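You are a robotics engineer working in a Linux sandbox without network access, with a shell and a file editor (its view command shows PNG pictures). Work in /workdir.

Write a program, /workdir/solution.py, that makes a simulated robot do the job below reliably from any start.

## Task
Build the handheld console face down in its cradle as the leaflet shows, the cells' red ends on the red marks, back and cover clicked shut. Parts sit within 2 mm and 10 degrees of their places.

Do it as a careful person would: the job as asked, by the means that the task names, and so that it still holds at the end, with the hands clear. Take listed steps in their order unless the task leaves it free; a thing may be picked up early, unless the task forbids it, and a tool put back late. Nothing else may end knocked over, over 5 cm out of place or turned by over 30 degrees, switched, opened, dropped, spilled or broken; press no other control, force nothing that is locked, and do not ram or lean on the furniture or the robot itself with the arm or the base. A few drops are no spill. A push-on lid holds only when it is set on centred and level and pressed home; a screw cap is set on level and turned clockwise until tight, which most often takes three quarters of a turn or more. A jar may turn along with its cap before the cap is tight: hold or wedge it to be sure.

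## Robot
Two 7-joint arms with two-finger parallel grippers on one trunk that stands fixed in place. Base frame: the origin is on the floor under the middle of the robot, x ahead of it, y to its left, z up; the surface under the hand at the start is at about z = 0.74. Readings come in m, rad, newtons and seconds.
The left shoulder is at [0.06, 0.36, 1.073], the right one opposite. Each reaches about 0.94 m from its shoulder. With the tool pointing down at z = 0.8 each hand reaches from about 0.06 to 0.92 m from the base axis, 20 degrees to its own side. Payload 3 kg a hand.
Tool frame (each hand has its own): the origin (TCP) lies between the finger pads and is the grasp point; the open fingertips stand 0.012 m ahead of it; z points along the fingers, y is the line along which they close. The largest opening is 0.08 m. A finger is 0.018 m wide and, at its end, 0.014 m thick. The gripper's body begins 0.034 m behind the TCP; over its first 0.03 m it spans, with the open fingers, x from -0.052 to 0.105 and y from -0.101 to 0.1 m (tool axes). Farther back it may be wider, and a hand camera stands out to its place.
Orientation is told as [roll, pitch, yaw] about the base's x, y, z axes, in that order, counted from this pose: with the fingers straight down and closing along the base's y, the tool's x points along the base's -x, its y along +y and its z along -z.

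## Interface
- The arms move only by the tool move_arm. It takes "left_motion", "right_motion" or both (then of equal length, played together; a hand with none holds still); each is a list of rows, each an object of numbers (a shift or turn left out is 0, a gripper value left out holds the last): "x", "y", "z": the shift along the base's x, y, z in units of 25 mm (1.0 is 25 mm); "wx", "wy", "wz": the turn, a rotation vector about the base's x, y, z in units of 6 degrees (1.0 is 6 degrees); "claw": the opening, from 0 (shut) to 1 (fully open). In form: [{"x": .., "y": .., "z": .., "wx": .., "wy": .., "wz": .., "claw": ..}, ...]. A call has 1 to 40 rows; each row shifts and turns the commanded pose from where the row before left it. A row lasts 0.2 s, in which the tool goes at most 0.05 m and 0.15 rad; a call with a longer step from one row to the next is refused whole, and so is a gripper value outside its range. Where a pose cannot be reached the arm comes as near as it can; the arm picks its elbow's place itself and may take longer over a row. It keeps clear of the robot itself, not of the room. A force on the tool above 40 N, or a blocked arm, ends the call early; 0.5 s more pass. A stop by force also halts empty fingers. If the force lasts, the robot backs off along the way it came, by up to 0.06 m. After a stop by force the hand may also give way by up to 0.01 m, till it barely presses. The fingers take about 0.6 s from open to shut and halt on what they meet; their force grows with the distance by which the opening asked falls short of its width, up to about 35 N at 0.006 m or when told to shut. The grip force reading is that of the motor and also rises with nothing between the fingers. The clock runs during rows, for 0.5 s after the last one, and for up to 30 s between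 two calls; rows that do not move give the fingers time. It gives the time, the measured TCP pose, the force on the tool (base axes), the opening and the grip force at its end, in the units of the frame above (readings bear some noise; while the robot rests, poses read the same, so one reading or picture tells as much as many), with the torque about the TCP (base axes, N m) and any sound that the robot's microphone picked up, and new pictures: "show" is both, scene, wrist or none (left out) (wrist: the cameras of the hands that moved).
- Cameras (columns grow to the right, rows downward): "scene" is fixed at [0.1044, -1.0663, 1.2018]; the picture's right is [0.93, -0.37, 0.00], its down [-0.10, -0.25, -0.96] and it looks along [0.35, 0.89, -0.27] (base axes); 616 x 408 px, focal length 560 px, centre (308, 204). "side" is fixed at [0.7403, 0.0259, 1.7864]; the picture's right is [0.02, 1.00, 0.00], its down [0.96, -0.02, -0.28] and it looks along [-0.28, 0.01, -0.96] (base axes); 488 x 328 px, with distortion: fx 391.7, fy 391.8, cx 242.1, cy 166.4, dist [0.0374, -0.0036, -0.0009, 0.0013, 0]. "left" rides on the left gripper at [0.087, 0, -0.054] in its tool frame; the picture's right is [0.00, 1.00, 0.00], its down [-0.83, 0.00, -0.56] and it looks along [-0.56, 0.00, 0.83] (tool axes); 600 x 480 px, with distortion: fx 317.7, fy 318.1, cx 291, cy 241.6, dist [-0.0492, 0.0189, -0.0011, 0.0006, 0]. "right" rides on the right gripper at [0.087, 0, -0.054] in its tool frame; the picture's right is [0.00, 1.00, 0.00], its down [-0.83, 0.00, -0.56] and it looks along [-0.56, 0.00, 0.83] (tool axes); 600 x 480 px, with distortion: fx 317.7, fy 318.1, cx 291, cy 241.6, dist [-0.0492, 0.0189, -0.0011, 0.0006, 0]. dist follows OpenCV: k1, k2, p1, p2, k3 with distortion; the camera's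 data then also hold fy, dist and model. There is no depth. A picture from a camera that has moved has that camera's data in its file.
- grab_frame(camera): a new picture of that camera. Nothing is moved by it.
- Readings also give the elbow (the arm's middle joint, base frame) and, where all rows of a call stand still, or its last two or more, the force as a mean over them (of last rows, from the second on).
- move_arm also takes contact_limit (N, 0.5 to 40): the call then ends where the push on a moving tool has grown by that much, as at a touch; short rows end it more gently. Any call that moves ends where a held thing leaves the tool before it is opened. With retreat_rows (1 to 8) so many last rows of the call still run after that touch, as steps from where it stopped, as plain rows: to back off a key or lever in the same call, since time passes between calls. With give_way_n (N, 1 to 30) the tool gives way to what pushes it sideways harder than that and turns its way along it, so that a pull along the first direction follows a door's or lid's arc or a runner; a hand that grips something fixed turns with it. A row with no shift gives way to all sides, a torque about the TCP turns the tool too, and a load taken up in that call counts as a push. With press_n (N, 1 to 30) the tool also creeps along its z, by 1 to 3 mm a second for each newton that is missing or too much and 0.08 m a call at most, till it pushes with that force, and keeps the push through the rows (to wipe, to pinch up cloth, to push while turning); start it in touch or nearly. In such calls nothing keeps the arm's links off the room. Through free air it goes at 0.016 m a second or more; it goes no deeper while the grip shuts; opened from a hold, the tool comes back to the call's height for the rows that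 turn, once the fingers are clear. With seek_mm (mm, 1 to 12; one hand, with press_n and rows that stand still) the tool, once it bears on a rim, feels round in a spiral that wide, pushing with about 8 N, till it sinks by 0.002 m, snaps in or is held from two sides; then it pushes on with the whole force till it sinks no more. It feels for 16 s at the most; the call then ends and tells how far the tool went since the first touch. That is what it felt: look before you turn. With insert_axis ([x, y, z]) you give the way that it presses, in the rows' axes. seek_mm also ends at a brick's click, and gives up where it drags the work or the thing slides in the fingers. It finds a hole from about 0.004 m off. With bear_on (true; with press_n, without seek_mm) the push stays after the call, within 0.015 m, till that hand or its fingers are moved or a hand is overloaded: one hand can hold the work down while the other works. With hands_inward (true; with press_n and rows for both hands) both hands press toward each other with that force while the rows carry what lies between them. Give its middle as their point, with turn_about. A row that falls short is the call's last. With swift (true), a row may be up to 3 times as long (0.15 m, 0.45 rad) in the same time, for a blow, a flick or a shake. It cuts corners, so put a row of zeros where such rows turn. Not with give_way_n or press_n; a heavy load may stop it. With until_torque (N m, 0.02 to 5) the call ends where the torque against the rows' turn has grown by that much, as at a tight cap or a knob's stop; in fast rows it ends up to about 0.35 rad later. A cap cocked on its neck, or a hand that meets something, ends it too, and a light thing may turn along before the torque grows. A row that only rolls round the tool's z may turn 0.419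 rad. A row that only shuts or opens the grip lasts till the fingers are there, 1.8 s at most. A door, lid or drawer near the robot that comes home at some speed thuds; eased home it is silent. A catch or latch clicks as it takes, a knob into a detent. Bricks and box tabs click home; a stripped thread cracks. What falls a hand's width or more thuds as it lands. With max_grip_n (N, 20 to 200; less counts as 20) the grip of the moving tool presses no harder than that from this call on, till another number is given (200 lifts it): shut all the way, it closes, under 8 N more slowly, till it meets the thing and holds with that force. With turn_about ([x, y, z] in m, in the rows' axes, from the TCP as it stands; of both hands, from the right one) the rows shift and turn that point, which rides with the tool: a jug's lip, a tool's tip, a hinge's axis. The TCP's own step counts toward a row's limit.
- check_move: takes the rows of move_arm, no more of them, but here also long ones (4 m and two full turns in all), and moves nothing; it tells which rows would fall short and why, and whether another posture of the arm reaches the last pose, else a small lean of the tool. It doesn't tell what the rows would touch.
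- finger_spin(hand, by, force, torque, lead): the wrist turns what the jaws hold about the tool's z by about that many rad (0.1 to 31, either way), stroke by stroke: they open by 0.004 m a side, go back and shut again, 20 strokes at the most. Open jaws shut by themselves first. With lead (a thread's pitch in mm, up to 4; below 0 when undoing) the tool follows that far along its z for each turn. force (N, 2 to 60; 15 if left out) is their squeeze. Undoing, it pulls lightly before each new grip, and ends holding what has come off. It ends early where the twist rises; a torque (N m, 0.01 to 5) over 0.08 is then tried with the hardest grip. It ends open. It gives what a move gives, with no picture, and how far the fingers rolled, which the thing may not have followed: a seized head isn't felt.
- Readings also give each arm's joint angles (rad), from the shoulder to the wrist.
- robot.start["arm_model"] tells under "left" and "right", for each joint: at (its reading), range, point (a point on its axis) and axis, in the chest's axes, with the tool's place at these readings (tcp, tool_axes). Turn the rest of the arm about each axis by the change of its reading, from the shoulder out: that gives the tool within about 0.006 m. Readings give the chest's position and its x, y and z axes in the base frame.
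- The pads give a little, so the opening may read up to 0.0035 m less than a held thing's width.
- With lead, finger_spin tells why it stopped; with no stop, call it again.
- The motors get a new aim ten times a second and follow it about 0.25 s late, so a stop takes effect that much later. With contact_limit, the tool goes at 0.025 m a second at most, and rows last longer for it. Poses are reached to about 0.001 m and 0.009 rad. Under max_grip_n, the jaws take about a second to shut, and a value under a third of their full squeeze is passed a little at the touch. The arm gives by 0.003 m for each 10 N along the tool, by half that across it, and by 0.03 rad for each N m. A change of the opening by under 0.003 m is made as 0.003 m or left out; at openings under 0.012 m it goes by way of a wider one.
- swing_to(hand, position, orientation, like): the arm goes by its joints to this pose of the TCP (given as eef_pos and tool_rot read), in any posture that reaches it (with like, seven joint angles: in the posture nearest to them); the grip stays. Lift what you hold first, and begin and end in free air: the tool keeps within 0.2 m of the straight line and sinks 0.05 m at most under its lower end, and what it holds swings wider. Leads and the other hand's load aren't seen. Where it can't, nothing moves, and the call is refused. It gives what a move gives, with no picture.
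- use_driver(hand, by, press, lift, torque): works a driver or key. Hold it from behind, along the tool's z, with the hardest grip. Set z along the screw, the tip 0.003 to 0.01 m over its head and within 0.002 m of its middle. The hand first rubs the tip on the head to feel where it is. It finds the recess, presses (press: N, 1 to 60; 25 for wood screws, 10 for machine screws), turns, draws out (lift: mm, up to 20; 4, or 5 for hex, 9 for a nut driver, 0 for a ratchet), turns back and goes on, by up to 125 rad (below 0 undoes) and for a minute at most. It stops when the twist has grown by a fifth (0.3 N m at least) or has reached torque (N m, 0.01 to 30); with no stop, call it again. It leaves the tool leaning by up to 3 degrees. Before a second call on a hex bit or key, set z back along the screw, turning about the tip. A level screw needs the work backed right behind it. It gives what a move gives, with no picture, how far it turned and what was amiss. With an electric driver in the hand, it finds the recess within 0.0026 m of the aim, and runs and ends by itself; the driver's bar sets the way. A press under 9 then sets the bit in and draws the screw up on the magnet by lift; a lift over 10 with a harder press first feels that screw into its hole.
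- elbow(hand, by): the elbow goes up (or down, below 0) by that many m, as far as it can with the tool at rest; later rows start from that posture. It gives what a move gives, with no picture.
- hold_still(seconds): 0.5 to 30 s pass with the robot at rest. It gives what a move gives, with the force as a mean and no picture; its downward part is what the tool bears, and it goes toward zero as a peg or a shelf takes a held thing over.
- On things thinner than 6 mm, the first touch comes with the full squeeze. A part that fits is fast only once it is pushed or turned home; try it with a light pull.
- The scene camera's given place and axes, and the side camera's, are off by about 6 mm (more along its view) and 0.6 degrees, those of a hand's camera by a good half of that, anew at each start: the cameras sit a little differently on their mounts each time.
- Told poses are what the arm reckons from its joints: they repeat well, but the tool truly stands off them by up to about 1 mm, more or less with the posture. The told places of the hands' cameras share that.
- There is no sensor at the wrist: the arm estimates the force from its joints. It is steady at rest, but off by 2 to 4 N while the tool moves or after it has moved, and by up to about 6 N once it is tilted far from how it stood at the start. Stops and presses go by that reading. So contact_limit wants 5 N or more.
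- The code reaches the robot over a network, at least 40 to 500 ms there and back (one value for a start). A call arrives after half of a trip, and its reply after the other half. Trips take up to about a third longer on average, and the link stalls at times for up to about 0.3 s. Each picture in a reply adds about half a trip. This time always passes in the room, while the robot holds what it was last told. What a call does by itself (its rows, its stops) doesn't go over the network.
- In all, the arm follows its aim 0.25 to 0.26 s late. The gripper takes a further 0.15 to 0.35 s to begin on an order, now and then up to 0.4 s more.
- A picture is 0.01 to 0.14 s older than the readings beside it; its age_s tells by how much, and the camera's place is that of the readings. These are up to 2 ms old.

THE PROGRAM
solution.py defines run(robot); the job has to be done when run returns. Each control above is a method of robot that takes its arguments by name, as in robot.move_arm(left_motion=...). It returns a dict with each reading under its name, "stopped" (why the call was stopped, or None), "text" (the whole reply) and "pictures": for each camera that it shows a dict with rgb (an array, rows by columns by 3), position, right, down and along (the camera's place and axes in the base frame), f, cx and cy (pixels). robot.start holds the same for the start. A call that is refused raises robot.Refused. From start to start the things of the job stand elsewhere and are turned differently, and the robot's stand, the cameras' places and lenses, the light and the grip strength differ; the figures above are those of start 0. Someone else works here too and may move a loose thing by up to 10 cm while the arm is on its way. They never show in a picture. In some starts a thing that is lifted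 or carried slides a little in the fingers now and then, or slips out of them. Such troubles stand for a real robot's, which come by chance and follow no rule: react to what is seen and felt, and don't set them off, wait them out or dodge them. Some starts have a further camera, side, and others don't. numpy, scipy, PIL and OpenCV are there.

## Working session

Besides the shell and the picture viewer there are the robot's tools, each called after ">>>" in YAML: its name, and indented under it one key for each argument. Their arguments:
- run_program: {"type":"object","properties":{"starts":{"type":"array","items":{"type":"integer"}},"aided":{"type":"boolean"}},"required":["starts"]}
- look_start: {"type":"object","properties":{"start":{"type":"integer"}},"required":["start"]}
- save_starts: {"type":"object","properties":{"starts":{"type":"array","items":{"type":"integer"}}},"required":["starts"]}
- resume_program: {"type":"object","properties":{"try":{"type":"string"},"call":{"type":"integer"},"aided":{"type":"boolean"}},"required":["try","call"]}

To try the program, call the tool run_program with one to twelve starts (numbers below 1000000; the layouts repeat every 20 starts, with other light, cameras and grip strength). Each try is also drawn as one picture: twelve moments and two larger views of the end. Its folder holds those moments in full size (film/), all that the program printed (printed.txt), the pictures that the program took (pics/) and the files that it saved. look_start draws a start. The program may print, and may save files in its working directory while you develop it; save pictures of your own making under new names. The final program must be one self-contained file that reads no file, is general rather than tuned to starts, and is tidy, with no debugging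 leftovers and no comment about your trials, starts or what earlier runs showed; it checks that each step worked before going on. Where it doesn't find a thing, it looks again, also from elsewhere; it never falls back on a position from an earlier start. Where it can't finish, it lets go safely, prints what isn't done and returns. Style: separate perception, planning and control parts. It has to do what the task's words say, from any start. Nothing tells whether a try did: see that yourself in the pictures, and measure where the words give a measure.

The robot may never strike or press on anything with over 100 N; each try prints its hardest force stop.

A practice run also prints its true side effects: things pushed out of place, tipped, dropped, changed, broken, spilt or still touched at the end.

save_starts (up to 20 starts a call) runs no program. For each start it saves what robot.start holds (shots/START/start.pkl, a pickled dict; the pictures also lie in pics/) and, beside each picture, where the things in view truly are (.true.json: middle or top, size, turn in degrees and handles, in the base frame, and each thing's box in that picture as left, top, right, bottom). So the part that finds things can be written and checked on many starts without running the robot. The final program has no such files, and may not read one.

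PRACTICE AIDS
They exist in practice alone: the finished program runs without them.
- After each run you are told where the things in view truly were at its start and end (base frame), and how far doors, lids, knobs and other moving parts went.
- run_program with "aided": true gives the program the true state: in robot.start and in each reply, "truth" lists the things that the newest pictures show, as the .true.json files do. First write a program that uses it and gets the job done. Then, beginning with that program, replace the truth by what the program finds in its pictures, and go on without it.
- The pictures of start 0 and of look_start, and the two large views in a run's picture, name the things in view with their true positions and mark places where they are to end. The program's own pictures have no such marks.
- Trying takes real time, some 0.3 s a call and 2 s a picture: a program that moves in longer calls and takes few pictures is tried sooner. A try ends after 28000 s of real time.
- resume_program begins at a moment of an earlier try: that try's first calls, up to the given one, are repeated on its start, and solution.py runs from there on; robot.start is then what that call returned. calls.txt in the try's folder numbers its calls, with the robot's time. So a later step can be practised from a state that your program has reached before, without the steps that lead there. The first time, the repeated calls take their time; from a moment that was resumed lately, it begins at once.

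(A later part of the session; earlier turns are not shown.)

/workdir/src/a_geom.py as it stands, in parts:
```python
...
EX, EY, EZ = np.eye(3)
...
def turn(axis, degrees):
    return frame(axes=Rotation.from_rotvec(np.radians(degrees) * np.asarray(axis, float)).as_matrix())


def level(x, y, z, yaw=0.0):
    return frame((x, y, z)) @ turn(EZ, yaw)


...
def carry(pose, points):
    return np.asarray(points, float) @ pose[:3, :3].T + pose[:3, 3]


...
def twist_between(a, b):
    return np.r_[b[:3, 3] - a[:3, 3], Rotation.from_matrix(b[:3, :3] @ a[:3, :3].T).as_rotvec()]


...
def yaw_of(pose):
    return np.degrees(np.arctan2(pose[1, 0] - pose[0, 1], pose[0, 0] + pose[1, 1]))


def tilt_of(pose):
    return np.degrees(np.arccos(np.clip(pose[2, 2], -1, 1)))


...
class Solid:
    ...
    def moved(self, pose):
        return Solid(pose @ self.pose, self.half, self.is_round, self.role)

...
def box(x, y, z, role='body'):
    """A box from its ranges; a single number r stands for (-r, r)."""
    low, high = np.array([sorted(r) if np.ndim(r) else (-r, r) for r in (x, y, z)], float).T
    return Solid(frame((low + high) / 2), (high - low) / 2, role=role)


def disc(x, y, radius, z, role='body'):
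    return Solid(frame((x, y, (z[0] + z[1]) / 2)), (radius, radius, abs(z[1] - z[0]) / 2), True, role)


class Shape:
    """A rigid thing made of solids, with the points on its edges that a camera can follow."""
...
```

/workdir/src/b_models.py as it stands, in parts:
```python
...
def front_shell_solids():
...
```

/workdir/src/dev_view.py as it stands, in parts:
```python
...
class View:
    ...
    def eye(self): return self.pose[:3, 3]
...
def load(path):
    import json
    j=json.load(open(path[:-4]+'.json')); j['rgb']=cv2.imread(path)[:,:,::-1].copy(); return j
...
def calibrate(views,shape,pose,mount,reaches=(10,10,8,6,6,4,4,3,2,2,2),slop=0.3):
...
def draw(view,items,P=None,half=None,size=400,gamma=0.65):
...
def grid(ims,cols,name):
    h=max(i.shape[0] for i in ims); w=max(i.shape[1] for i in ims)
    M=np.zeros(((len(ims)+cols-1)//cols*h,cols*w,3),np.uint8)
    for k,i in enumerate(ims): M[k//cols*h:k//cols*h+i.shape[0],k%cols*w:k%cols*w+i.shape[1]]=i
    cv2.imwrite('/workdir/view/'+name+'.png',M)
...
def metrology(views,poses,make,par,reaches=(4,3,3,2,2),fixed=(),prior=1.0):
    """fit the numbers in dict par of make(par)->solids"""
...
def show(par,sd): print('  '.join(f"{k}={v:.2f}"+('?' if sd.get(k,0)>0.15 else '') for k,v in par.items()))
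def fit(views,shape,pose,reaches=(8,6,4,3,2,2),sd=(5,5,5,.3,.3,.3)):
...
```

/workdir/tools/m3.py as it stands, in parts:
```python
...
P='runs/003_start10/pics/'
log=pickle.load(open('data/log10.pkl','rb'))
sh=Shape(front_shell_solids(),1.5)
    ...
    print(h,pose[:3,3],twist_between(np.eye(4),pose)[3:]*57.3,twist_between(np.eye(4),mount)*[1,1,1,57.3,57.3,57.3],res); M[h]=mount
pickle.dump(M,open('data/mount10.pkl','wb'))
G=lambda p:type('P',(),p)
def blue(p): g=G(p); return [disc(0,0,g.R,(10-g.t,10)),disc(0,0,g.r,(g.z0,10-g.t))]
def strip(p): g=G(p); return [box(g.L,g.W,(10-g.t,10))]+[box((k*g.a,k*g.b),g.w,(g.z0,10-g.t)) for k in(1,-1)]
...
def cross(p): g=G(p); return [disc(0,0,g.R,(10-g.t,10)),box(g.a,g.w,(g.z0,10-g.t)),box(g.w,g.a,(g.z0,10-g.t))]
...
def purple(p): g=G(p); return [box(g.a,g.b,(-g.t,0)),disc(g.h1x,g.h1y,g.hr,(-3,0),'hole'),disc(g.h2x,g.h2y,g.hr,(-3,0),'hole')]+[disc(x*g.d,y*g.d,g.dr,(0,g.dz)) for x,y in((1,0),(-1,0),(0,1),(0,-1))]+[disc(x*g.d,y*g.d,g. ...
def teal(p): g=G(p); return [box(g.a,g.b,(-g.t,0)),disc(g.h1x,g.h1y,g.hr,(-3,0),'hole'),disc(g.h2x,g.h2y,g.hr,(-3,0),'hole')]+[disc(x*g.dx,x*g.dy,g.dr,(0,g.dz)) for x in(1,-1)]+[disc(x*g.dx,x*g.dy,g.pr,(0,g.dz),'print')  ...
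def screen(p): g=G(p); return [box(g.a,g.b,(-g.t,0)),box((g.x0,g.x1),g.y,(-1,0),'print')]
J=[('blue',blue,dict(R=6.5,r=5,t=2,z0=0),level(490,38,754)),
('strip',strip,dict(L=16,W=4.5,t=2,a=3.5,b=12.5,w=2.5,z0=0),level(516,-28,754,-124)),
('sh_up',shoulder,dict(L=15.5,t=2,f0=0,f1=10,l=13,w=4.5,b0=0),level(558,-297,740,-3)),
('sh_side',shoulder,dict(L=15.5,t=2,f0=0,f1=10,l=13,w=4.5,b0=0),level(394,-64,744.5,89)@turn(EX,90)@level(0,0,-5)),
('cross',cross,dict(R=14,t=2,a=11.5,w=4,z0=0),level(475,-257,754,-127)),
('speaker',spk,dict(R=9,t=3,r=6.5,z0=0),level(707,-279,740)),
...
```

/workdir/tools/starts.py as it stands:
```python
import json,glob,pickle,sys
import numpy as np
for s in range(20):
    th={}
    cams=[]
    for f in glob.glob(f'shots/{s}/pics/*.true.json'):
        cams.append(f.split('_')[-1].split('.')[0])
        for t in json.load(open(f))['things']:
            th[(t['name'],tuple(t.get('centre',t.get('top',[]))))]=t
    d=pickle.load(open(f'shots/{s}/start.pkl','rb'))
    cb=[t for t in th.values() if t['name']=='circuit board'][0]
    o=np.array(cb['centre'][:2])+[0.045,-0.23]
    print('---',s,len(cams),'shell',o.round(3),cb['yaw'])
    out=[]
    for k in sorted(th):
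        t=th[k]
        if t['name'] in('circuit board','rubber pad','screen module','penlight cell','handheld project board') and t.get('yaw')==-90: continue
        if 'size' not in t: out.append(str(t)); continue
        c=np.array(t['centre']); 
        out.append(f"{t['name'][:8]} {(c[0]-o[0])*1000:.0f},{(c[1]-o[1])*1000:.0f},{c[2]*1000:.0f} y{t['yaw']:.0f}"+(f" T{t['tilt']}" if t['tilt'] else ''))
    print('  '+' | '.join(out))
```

View /workdir/view/a.png

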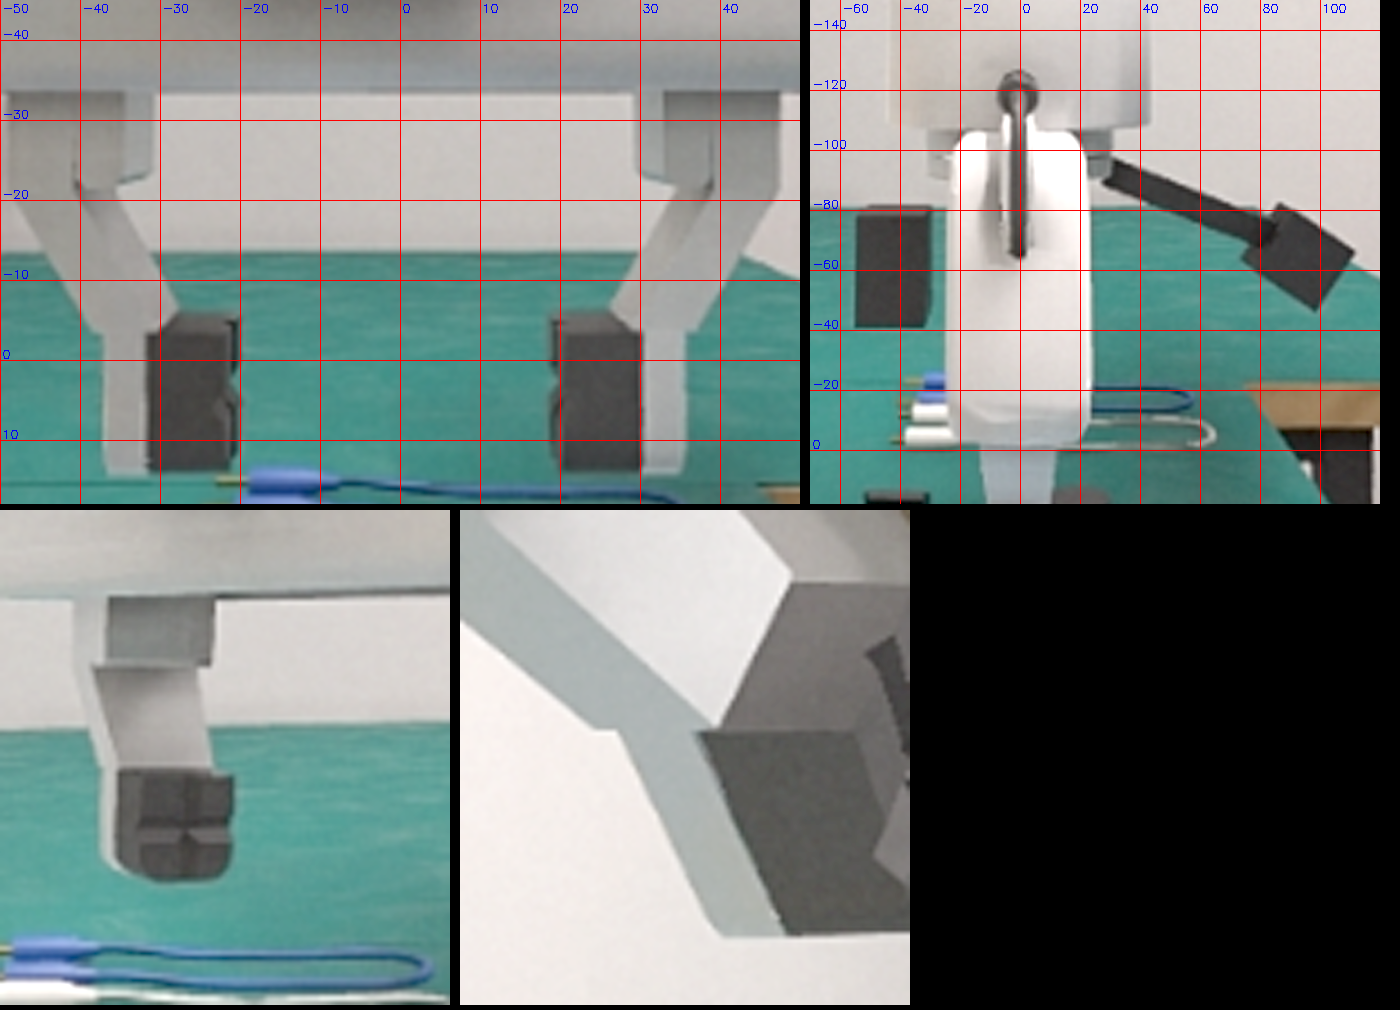

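```bash
cd /workdir
cat > tools/m5.py <<'E'
import sys,pickle; sys.path.insert(0,'src')
from dev_view import *
from b_models import *
np.set_printoptions(precision=2,suppress=True,linewidth=150)
log=pickle.load(open('data/log10.pkl','rb'))
sh=Shape(front_shell_solids(),1.5)
M=pickle.load(open('data/mount10.pkl','rb'))
V=[View(e[4]) for e in log if e[0]=='shell']
rough=Shape([box(40,80,(0,2.5)),box((-12,28),29,(0,2.5),'print'),box((-40,-37.5),80,(0,13.5)),box(40,(77.5,80),(0,13.5)),box(40,(-77.5,-80),(0,13.5))],2)
keep=[v.smooth for v in V]
for v in V: s=v.smooth; v.smooth=np.repeat((200*(s[...,0]-s[...,2])/(s.sum(2)+20))[...,None],3,2)
pose,mount,offs,res=calibrate(V,rough,level(587,91,760),np.eye(4),slop=0.15,reaches=(20,20,16,12,8,6,4))
for v,k in zip(V,keep): v.smooth=k
pose,mount,offs,res=calibrate(V,sh,pose,mount,slop=0.15,reaches=(4,3,3,2,2,2))
print(pose[:3,3],twist_between(np.eye(4),pose)[3:]*57.3,twist_between(np.eye(4),mount)*[1,1,1,57.3,57.3,57.3],res,offs[:,:3].T); M['right']=mount
pickle.dump(M,open('data/mount10.pkl','wb'))
src=open('tools/m3.py').read(); exec(src[src.index('G=lambda'):src.index('ims=[]')])
J[3]=('sh_side',shoulder,dict(L=15.5,t=1.6,f0=0,f1=10,l=13,w=4.5,b0=0),J[3][3])
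def cell(p): g=G(p); return [s.moved(turn(EY,90)) for s in (disc(0,0,g.R,(-g.a,g.b)),disc(0,0,g.r,(0,g.n)))]
def cover(p): g=G(p); return [box(g.a,g.b,(0,g.h))]
def pcb(p): g=G(p); return [box((g.x0,g.x1),g.b,(-g.t,0)),box((g.s0,g.s1),g.sl,(0,g.sh)),disc(g.hx,g.h1,g.hr,(-3,0),'hole'),disc(g.hx,g.h2,g.hr,(-3,0),'hole')]+[box((g.c0,g.c1),(k*g.c2,k*g.c3),(-1,0),'print') for k in(1,-1)]
def back(p):
    g=G(p); s=[box(g.a,g.b,(0,g.h)),box((g.k0,g.k1),g.kl,(0,g.h),'print'),box((g.bx-g.rw,g.bx+g.rw),g.rl,(0,g.rh))]
    for k in(1,-1):
        s+=[box((g.bx-g.wo,g.bx+g.wo),(k*g.ei,k*g.eo),(0,g.H)),box((g.bx-k*g.m0,g.bx-k*g.m1),(k*g.m2,k*g.m3),(0,g.h),'print')]
        s+=[box((g.bx+j*g.wi,g.bx+j*g.wo),(k*g.gap,k*g.eo),(0,g.H2)) for j in(1,-1)]
        s+=[box((g.bx+j*g.c0,g.bx+j*g.c1),(k*g.ci,k*g.ei),(0,g.ch)) for j in(1,-1)]
    return s
J+=[('cell',cell,dict(R=7.1,a=25,b=24,r=2.5,n=25),level(446,176,766,-90)),
('cover',cover,dict(a=32,b=22,h=18),level(438,394,754,83)),
('pcb',pcb,dict(x0=-31,x1=31,b=72,t=1.6,s0=7,s1=20,sl=28,sh=7,hx=-26,h1=30,h2=-60,hr=2.4,c0=-6,c1=8,c2=41,c3=55),level(542,321,764.6)),
('back',back,dict(a=40,b=80,h=9.5,k0=23,k1=35,kl=33,bx=-2,rw=1.2,rl=21,rh=18,wo=20,wi=17.5,ei=27.5,eo=30,H=23,H2=23,gap=11,m0=3,m1=15,m2=12,m3=24,c0=5,c1=13,ci=25.5,ch=21),level(647,321,754))]
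ims=[]
for name,make,par,pose in J:
    V=[View(e[4],M[e[1]]) for e in log if e[0]==name][:4 if name in('back','cell') else 3]
    for it in range(5):
        pose=fit(V,Shape(make(par),0.7),pose,reaches=(8,6,4,3) if it==0 else (3,2),sd=(5,5,5,.003,.003,.3) if name not in('back','pcb') else (.3,.3,.1,.001,.001,.002))
        par,sd=metrology(V,[pose]*len(V),make,par,reaches=(3,2) if it>1 or name not in('back','pcb') else (8,6,4))
    print(name,pose[:3,3],round(yaw_of(pose),1),round(tilt_of(pose),1)); show(par,sd)
    s=Shape(make(par),0.7)
    if name in('pcb','back'): ims+=[draw(v,[(s,pose)],carry(pose,[0,0,8]),45,480) for v in V[:3]]
grid(ims,3,'a')
E
time python3 tools/m5.py
```

```text
[587.92  90.76 759.5 ] [-0.01 -0.08 -0.02] [-1.33  1.51  3.27 -0.08  0.21 -0.26] [0.23 0.22 0.26 0.26 0.24] [[ 0.05 -0.05  0.12 -0.15  0.03]
 [-0.06  0.11 -0.01 -0.12  0.08]
 [-0.06  0.05 -0.17 -0.04  0.22]]
blue [490.89  37.9  753.4 ] -0.3 0.0
R=6.59  r=4.73  t=2.06  z0=0.50?
strip [517.07 -28.03 753.31] -123.4 0.4
L=16.02  W=4.49  t=1.33  a=3.50  b=12.48  w=2.63  z0=0.29
sh_up [ 559.01 -297.77  739.42] -2.8 0.1
L=15.56  t=2.59  f0=0.57?  f1=10.04  l=13.09  w=4.58  b0=0.59
sh_side [389.67 -64.2  743.89] 89.2 89.9
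L=15.66  t=1.69  f0=0.05  f1=10.17  l=13.06  w=4.31  b0=-0.12
cross [ 476.04 -257.29  753.17] -128.2 0.1
R=13.99  t=2.11  a=11.53  w=4.03  z0=1.28
speaker [ 707.87 -279.1   739.62] -0.5 0.4
R=9.02  t=2.96  r=6.83  z0=0.15
purple [572.58 -89.22 763.44] -0.1 0.3
a=16.40  b=17.04  t=2.03  h1x=-12.19  h1y=12.35  h2x=12.82  h2y=-12.67  hr=1.82  d=8.09  dr=3.52  dz=2.26  pr=1.92
teal [ 572.78 -189.2   763.43] -0.0 0.2
a=16.49  b=17.03  t=2.37  h1x=-10.97  h1y=10.04  h2x=11.08  h2y=-10.00  hr=1.93  dx=6.45  dy=7.99  dr=3.00  dz=2.16  pr=2.00
screen [657.88 -99.38 766.33] 0.0 0.6
a=22.02  b=31.22  t=5.29  x0=7.19?  x1=22.00?  y=9.09?
cell [446.85 176.   766.13] -90.2 0.2
R=6.93  a=24.90  b=23.36  r=2.38?  n=24.84?
cover [438.26 394.47 752.6 ] 82.6 0.7
a=32.01  b=21.71  h=17.85
pcb [542.58 321.47 764.33] 0.1 0.1
x0=-31.11?  x1=31.41?  b=72.09?  t=0.09?  s0=5.41  s1=18.91  sl=27.77  sh=6.79  hx=-24.98?  h1=30.22?  h2=-60.10?  hr=2.40?  c0=-5.24?  c1=9.14?  c2=41.00?  c3=55.22?
back [647.52 321.23 754.02] 0.1 0.2
a=39.52  b=79.48  h=10.12  k0=22.27  k1=36.18  kl=32.93?  bx=-1.66  rw=1.00  rl=21.37  rh=18.80  wo=19.64  wi=17.34  ei=27.40  eo=28.53  H=22.73  H2=23.49  gap=10.05  m0=2.92  m1=15.30  m2=12.65  m3=24.15  c0=4.62  c1=14.58  ci=26.04  ch=21.26
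real	0m7.527s
user	0m10.007s
sys	0m0.268s
```

View /workdir/view/a.png

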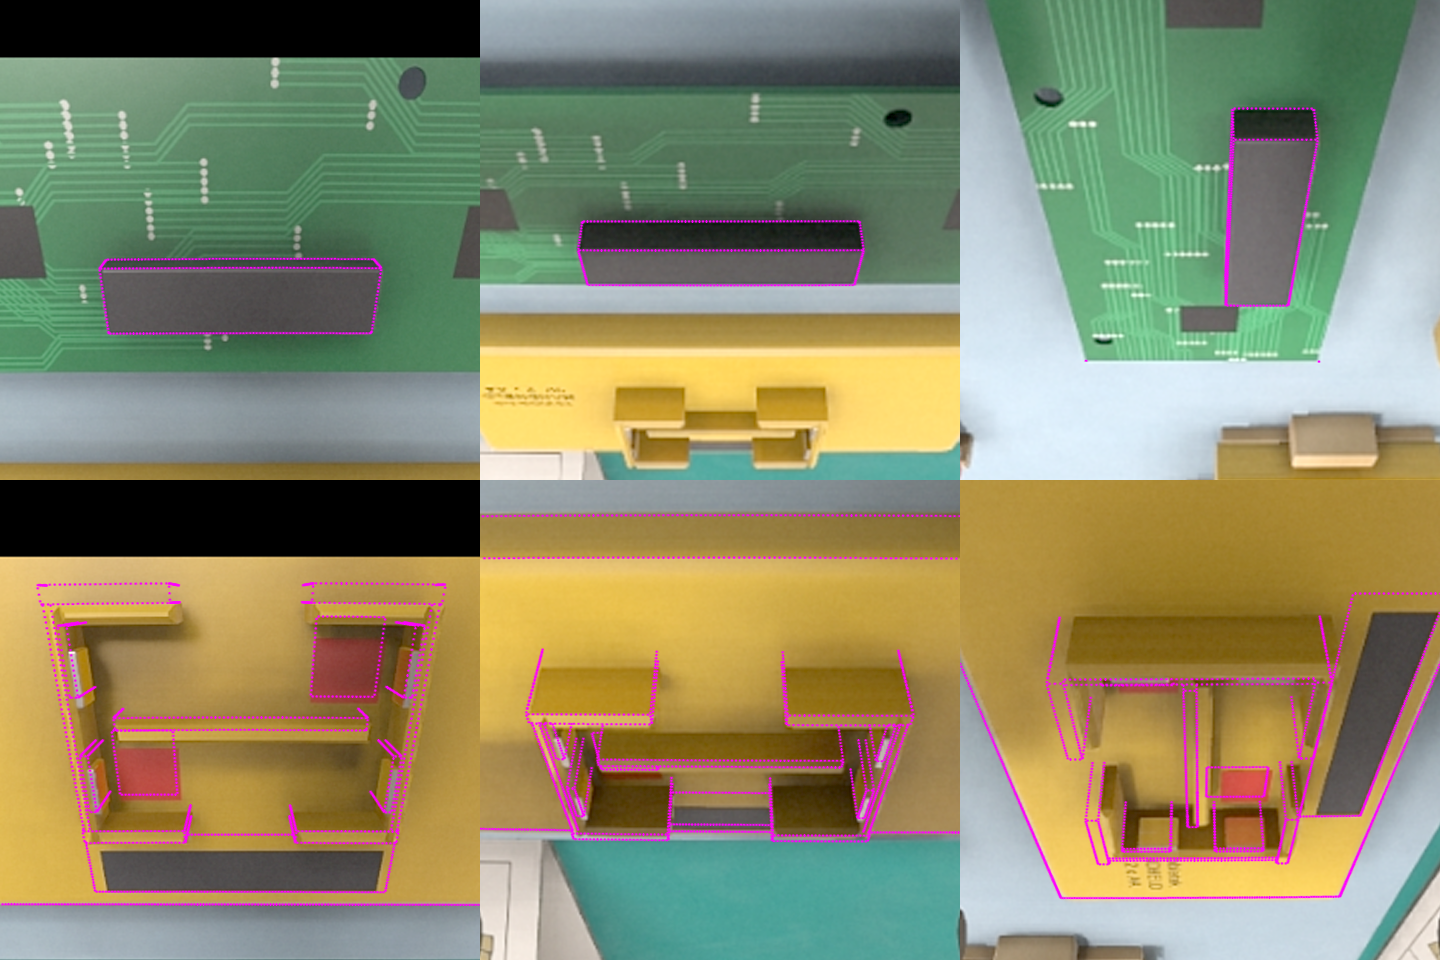

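```bash
cd /workdir; python3 - <<'E'
s=open('tools/m5.py').read()
s=s.replace("dict(a=40,b=80,h=9.5,k0=23,k1=35,kl=33,bx=-2,rw=1.2,rl=21,rh=18,wo=20,wi=17.5,ei=27.5,eo=30,H=23,H2=23,gap=11,m0=3,m1=15,m2=12,m3=24,c0=5,c1=13,ci=25.5,ch=21)","dict(a=40,b=80,h=10,k0=24,k1=34,kl=31,bx=0,rw=1.,rl=21,rh=17,wo=18.8,wi=16.8,ei=26.8,eo=28.8,H=23,H2=23,gap=10,m0=4,m1=14,m2=12,m3=23,c0=5,c1=13,ci=25.5,ch=21)")
s=s.replace("for name,make,par,pose in J:","for name,make,par,pose in J[-2:]:").replace("reaches=(3,2) if it>1 or name not in('back','pcb') else (8,6,4))","reaches=(2,2) if it>1 else (4,3),fixed=('t',))").replace("s0=7,s1=20","s0=5.4,s1=19").replace("hx=-26","hx=-25").replace("c0=-6,c1=8","c0=-5,c1=9")
open('tools/m5.py','w').write(s)
E
python3 tools/m5.py; python3 - <<'E'
import sys,pickle; sys.path.insert(0,'src')
from dev_view import *
np.set_printoptions(precision=1,suppress=True,linewidth=150)
P='runs/003_start10/pics/'; M=pickle.load(open('data/mount10.pkl','rb'))
V=[View(load(P+f'{i:03d}_left.png'),M['left']) for i in (15,17,18,19,21,22,23,24,27,29,32,33,38)]
G=lambda p:type('P',(),p)
def cr(p): g=G(p); return [box(40,80,(0,13.5))]+[box((k*g.a0,k*g.a1),g.aw,(-6,g.h)) for k in(1,-1)]+[box(g.bw,(k*g.b0,k*g.b1),(-6,g.h)) for k in(1,-1)]
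show(*metrology(V,[level(587.92,91.46,759.93)]*13,cr,dict(a0=40.5,a1=50,aw=14,b0=80.5,b1=90,bw=14,h=9),reaches=(8,6,4,3,2)))
E
```

```text
[587.92  90.76 759.5 ] [-0.01 -0.08 -0.02] [-1.33  1.51  3.27 -0.08  0.21 -0.26] [0.23 0.22 0.26 0.26 0.24] [[ 0.05 -0.05  0.12 -0.15  0.03]
 [-0.06  0.11 -0.01 -0.12  0.08]
 [-0.06  0.05 -0.17 -0.04  0.22]]
pcb [542.65 321.52 764.14] 0.0 0.1
x0=-31.06  x1=31.19  b=72.27  t=1.60  s0=5.38  s1=18.85  sl=27.79  sh=6.96  hx=-25.02  h1=30.23  h2=-60.17  hr=2.42  c0=-5.25  c1=9.17  c2=41.07  c3=55.30
back [647.31 321.23 753.82] 0.0 0.2
a=39.64  b=79.53  h=10.48  k0=23.34  k1=33.45?  kl=30.89  bx=-0.10  rw=0.86  rl=21.33?  rh=16.79  wo=18.74  wi=17.07  ei=26.70  eo=28.49  H=23.01  H2=22.94  gap=10.13  m0=4.17  m1=13.71  m2=11.81  m3=22.78?  c0=4.94  c1=12.75  ci=25.50  ch=21.17
a0=40.43  a1=51.30  aw=13.74  b0=80.84  b1=91.30  bw=13.86  h=8.63
```

View /workdir/view/a.png

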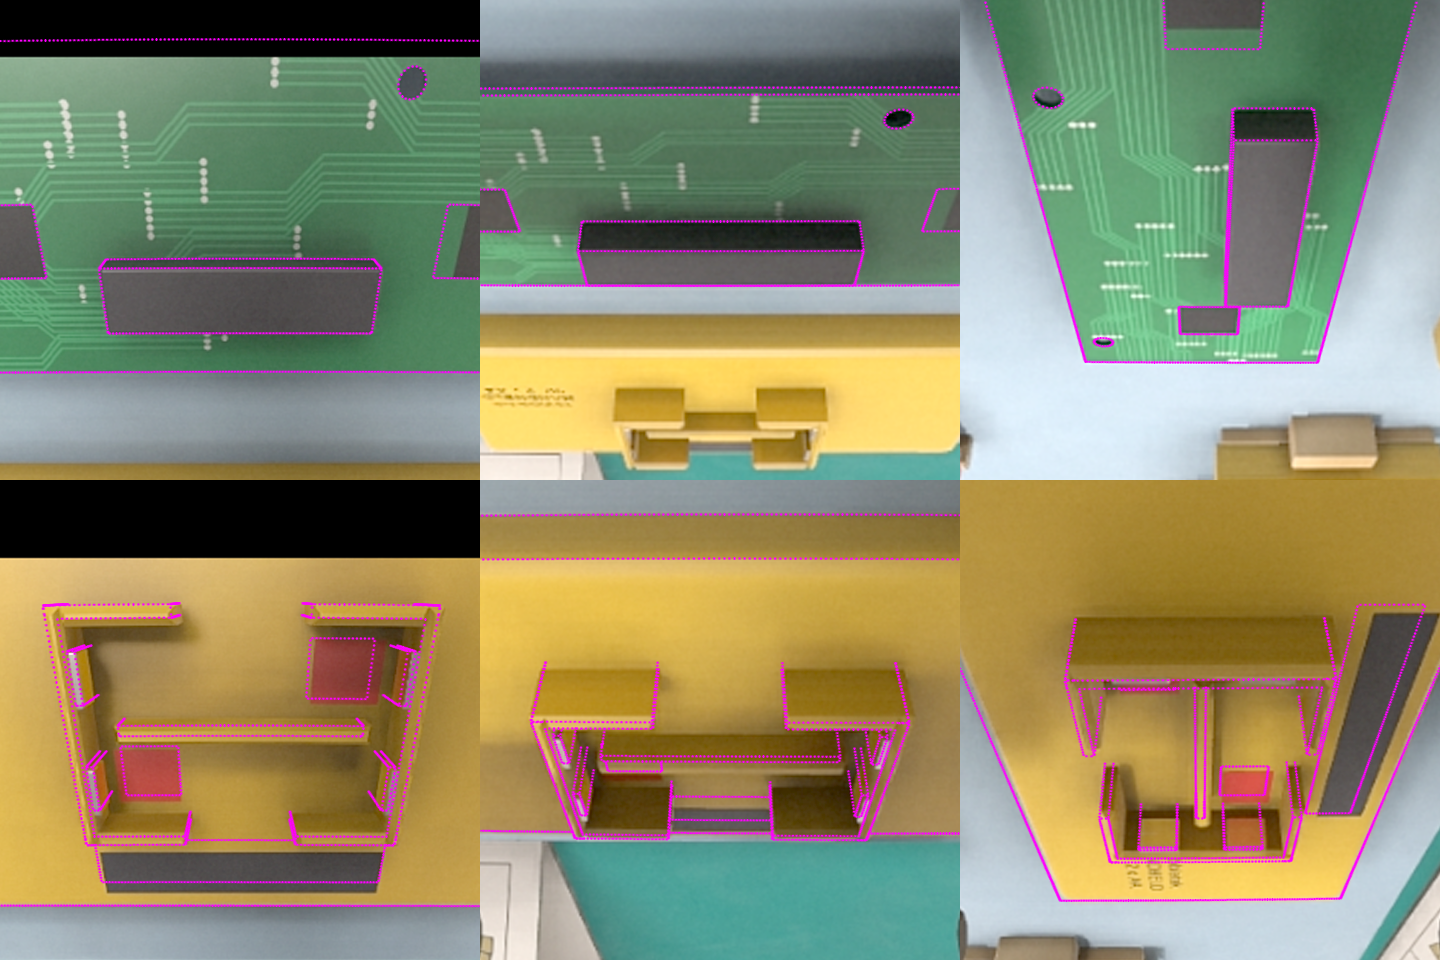

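```bash
cd /workdir && ls -la . src tools data runs && cat src/a_geom.py
```

```text
.:
total 48
drwxr-xr-x 10 agent agent 4096 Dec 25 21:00 .
drwxr-xr-x 22 root  root  4096 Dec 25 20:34 ..
drwxr-xr-x  2 agent agent 4096 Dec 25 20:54 data
drwxr-xr-x  2 agent agent 4096 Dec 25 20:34 pics
drwxr-xr-x  7 agent agent 4096 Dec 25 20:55 runs
drwxr-xr-x 22 agent agent 4096 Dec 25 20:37 shots
-rw-r--r--  1 agent agent 3154 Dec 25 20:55 solution.py
drwxr-xr-x  2 agent agent 4096 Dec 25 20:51 src
drwxr-xr-x  3 agent agent 4096 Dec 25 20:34 start0
drwxr-xr-x  2 agent agent 4096 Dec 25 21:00 tools
drwxr-xr-x  2 agent agent 4096 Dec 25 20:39 view

data:
total 59120
drwxr-xr-x  2 agent agent     4096 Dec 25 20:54 .
drwxr-xr-x 10 agent agent     4096 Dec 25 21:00 ..
-rw-r--r--  1 agent agent 13833128 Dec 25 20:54 hand10.pkl
-rw-r--r--  1 agent agent 46683224 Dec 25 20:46 log10.pkl
-rw-r--r--  1 agent agent      491 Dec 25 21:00 mount10.pkl
-rw-r--r--  1 agent agent     2551 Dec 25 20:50 shell.pkl

runs:
total 28
drwxr-xr-x  7 agent agent 4096 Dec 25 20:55 .
drwxr-xr-x 10 agent agent 4096 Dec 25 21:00 ..
drwxr-xr-x  4 agent agent 4096 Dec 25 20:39 002_start0
drwxr-xr-x  4 agent agent 4096 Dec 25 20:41 003_start10
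drwxr-xr-x  4 agent agent 4096 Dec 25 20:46 004_start10
drwxr-xr-x  4 agent agent 4096 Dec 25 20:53 005_start10
drwxr-xr-x  4 agent agent 4096 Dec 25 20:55 006_start10

src:
total 28
drwxr-xr-x  2 agent agent 4096 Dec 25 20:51 .
drwxr-xr-x 10 agent agent 4096 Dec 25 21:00 ..
-rw-r--r--  1 agent agent 7823 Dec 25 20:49 a_geom.py
-rw-r--r--  1 agent agent 1527 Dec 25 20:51 b_models.py
-rw-r--r--  1 agent agent 7745 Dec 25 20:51 dev_view.py

tools:
total 48
drwxr-xr-x  2 agent agent 4096 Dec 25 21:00 .
drwxr-xr-x 10 agent agent 4096 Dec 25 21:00 ..
-rw-r--r--  1 agent agent  858 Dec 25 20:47 ba0.py
-rw-r--r--  1 agent agent 1951 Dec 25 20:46 cam.py
-rw-r--r--  1 agent agent 1708 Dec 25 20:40 ex_head.py
-rw-r--r--  1 agent agent 1621 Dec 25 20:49 m1.py
-rw-r--r--  1 agent agent 2994 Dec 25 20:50 m2.py
-rw-r--r--  1 agent agent 3216 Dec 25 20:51 m3.py
-rw-r--r--  1 agent agent  519 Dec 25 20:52 m4.py
-rw-r--r--  1 agent agent 3134 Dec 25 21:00 m5.py
-rw-r--r--  1 agent agent  801 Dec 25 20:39 mont.py
-rw-r--r--  1 agent agent 1010 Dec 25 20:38 starts.py
import cv2
import numpy as np
from scipy.spatial.transform import Rotation

# ======================================================================
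# Geometry. Lengths are in mm, angles in degrees, poses are 4 x 4 matrices.
# ======================================================================

EX, EY, EZ = np.eye(3)


def unit(v):
    return v / np.linalg.norm(v, axis=-1, keepdims=True)


def frame(position=(0, 0, 0), axes=np.eye(3)):
    pose = np.eye(4)
    pose[:3, :3], pose[:3, 3] = axes, position
    return pose


def turn(axis, degrees):
    return frame(axes=Rotation.from_rotvec(np.radians(degrees) * np.asarray(axis, float)).as_matrix())


def level(x, y, z, yaw=0.0):
    return frame((x, y, z)) @ turn(EZ, yaw)


def inverse(pose):
    return frame(-pose[:3, :3].T @ pose[:3, 3], pose[:3, :3].T)


def carry(pose, points):
    return np.asarray(points, float) @ pose[:3, :3].T + pose[:3, 3]


def shifted(pose, by):
    return frame(pose[:3, 3] + by, pose[:3, :3])


def nudged(pose, twist):
    """The pose shifted by twist[:3] and turned about its own origin by twist[3:] (rad)."""
    return frame(pose[:3, 3] + twist[:3], Rotation.from_rotvec(twist[3:]).as_matrix() @ pose[:3, :3])


def twist_between(a, b):
    return np.r_[b[:3, 3] - a[:3, 3], Rotation.from_matrix(b[:3, :3] @ a[:3, :3].T).as_rotvec()]


def gap_between(a, b):
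    """Distance and angle from one pose to another."""
    twist = twist_between(a, b)
    return np.linalg.norm(twist[:3]), np.degrees(np.linalg.norm(twist[3:]))


def yaw_of(pose):
    return np.degrees(np.arctan2(pose[1, 0] - pose[0, 1], pose[0, 0] + pose[1, 1]))


def tilt_of(pose):
    return np.degrees(np.arccos(np.clip(pose[2, 2], -1, 1)))


def wrap(degrees):
    return (degrees + 180) % 360 - 180


class Solid:
    """A box, or a cylinder round its z. Its role is 'body', 'hole' or 'print'."""

    def __init__(self, pose, half, is_round=False, role='body'):
        self.pose, self.half, self.is_round, self.role = pose, np.array(half, float), is_round, role

    def moved(self, pose):
        return Solid(pose @ self.pose, self.half, self.is_round, self.role)

    def distance(self, points):
        """Signed distance of points from the surface, below zero inside."""
        p = (points - self.pose[:3, 3]) @ self.pose[:3, :3]
        if self.is_round:
            q = np.stack([np.hypot(p[..., 0], p[..., 1]) - self.half[0], abs(p[..., 2]) - self.half[2]], -1)
        else:
            q = abs(p) - self.half
        return np.linalg.norm(np.maximum(q, 0), axis=-1) + np.minimum(q.max(-1), 0)

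    def hides(self, points, eye, margin=-0.08):
        """Which of the points have this solid between themselves and the eye."""
        start = (eye - self.pose[:3, 3]) @ self.pose[:3, :3]
        ray = (points - eye) @ self.pose[:3, :3] + 1e-9
        half = self.half + margin
        a, b = (-half - start) / ray, (half - start) / ray
        enter, leave = np.minimum(a, b).max(1), np.maximum(a, b).min(1)
        if self.is_round:
            square = (ray[:, :2] ** 2).sum(1)
            middle = -(ray[:, :2] @ start[:2]) / square
            spread = middle ** 2 - (start[:2] @ start[:2] - half[0] ** 2) / square
            root = np.sqrt(np.maximum(spread, 0))
            enter, leave = np.maximum(enter, middle - root), np.minimum(leave, middle + root)
        return (enter < leave) & (enter < 1) & (leave > 0)

    def edges(self, step):
        """Points along the edges, each with the normals of the two faces that meet there."""
        rows = []
        ends = (-1, 1) if self.role == 'body' else (1,)
        if self.is_round:
            count = max(12, int(2 * np.pi * self.half[0] / step))
            angle = np.arange(count) * 2 * np.pi / count
            out = np.c_[np.cos(angle), np.sin(angle), 0 * angle]
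            for s in ends:
                rows.append(np.stack([out * self.half[0] + s * self.half[2] * EZ, out, 0 * out + s * EZ], 1))
        else:
            axes = np.eye(3)
            for i, j, k in ((0, 1, 2), (1, 0, 2), (2, 0, 1))[:3 if self.role == 'body' else 2]:
                count = max(1, int(round(2 * self.half[i] / step)))
                line = ((np.arange(count) + 0.5) * 2 / count - 1)[:, None] * self.half[i] * axes[i]
                for sj in (-1, 1):
                    for sk in ends if k == 2 else (-1, 1):
                        a, b = sj * axes[j], sk * axes[k]
                        rows.append(np.stack([line + (a + b) * self.half, 0 * line + a, 0 * line + b], 1))
        rows = np.concatenate(rows) @ self.pose[:3, :3].T
        return rows[:, 0] + self.pose[:3, 3], rows[:, 1], rows[:, 2]

    def limbs(self, eye, step):
        """The two outline lines of a cylinder's side, as points and tangents."""
        e = (eye - self.pose[:3, 3]) @ self.pose[:3, :3]
        spread = np.arccos(min(1.0, self.half[0] / max(np.hypot(e[0], e[1]), 1e-6)))
        count = max(1, int(round(2 * self.half[2] / step)))
        line = ((np.arange(count) + 0.5) * 2 / count - 1)[:, None] * self.half[2] * EZ
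        angles = np.arctan2(e[1], e[0]) + np.array([-spread, spread])
        points = np.concatenate([line + self.half[0] * np.array([np.cos(a), np.sin(a), 0]) for a in angles])
        return carry(self.pose, points), np.tile(self.pose[:3, 2], (len(points), 1))

    def skin(self, step):
        """Points spread over the surface."""
        grid = np.stack(np.meshgrid(*[np.linspace(-h, h, int(2 * h / step) + 2) for h in self.half]), -1)
        points = grid.reshape(-1, 3)
        points = points[(abs(points) > self.half - 1e-6).any(1)]
        if self.is_round:
            points[:, :2] *= (abs(points[:, :2]).max(1) / (np.hypot(*points[:, :2].T) + 1e-9))[:, None]
        return carry(self.pose, points)


def box(x, y, z, role='body'):
    """A box from its ranges; a single number r stands for (-r, r)."""
    low, high = np.array([sorted(r) if np.ndim(r) else (-r, r) for r in (x, y, z)], float).T
    return Solid(frame((low + high) / 2), (high - low) / 2, role=role)


def disc(x, y, radius, z, role='body'):
    return Solid(frame((x, y, (z[0] + z[1]) / 2)), (radius, radius, abs(z[1] - z[0]) / 2), True, role)


class Shape:
    """A rigid thing made of solids, with the points on its edges that a camera can follow."""

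    def __init__(self, solids, step=1.0):
        self.solids, self.step = solids, step
        self.bodies = [s for s in solids if s.role == 'body']
        points, tangents = [], []
        for solid in solids:
            p, a, b = solid.edges(step)
            filled = sum(self.contains(p + 0.1 * (i * a + j * b)).astype(int) for i in (-1, 1) for j in (-1, 1))
            real = filled == 2 if solid.role == 'print' else filled % 2 == 1
            points.append(p[real])
            tangents.append(np.cross(a, b)[real])
        self.points, self.tangents = np.concatenate(points), np.concatenate(tangents)
        self.skin = np.concatenate([s.skin(1.5 * step) for s in self.bodies])
        self.radius = np.linalg.norm(self.skin, axis=1).max()

    def contains(self, points):
        inside = np.any([s.distance(points) < 0 for s in self.bodies], 0)
        for solid in self.solids:
            if solid.role == 'hole':
                inside &= solid.distance(points) > 0
        return inside

    def placed(self, pose):
        return [s.moved(pose) for s in self.bodies]

    def seen_edges(self, eye):
        """The edge points and tangents that an eye (in the shape's axes) sees."""
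        limbs = [s.limbs(eye, self.step) for s in self.bodies if s.is_round]
        points = np.concatenate([self.points] + [p for p, _ in limbs])
        tangents = np.concatenate([self.tangents] + [t for _, t in limbs])
        seen = ~np.any([s.hides(points, eye) for s in self.bodies], 0)
        return points[seen], tangents[seen]
```

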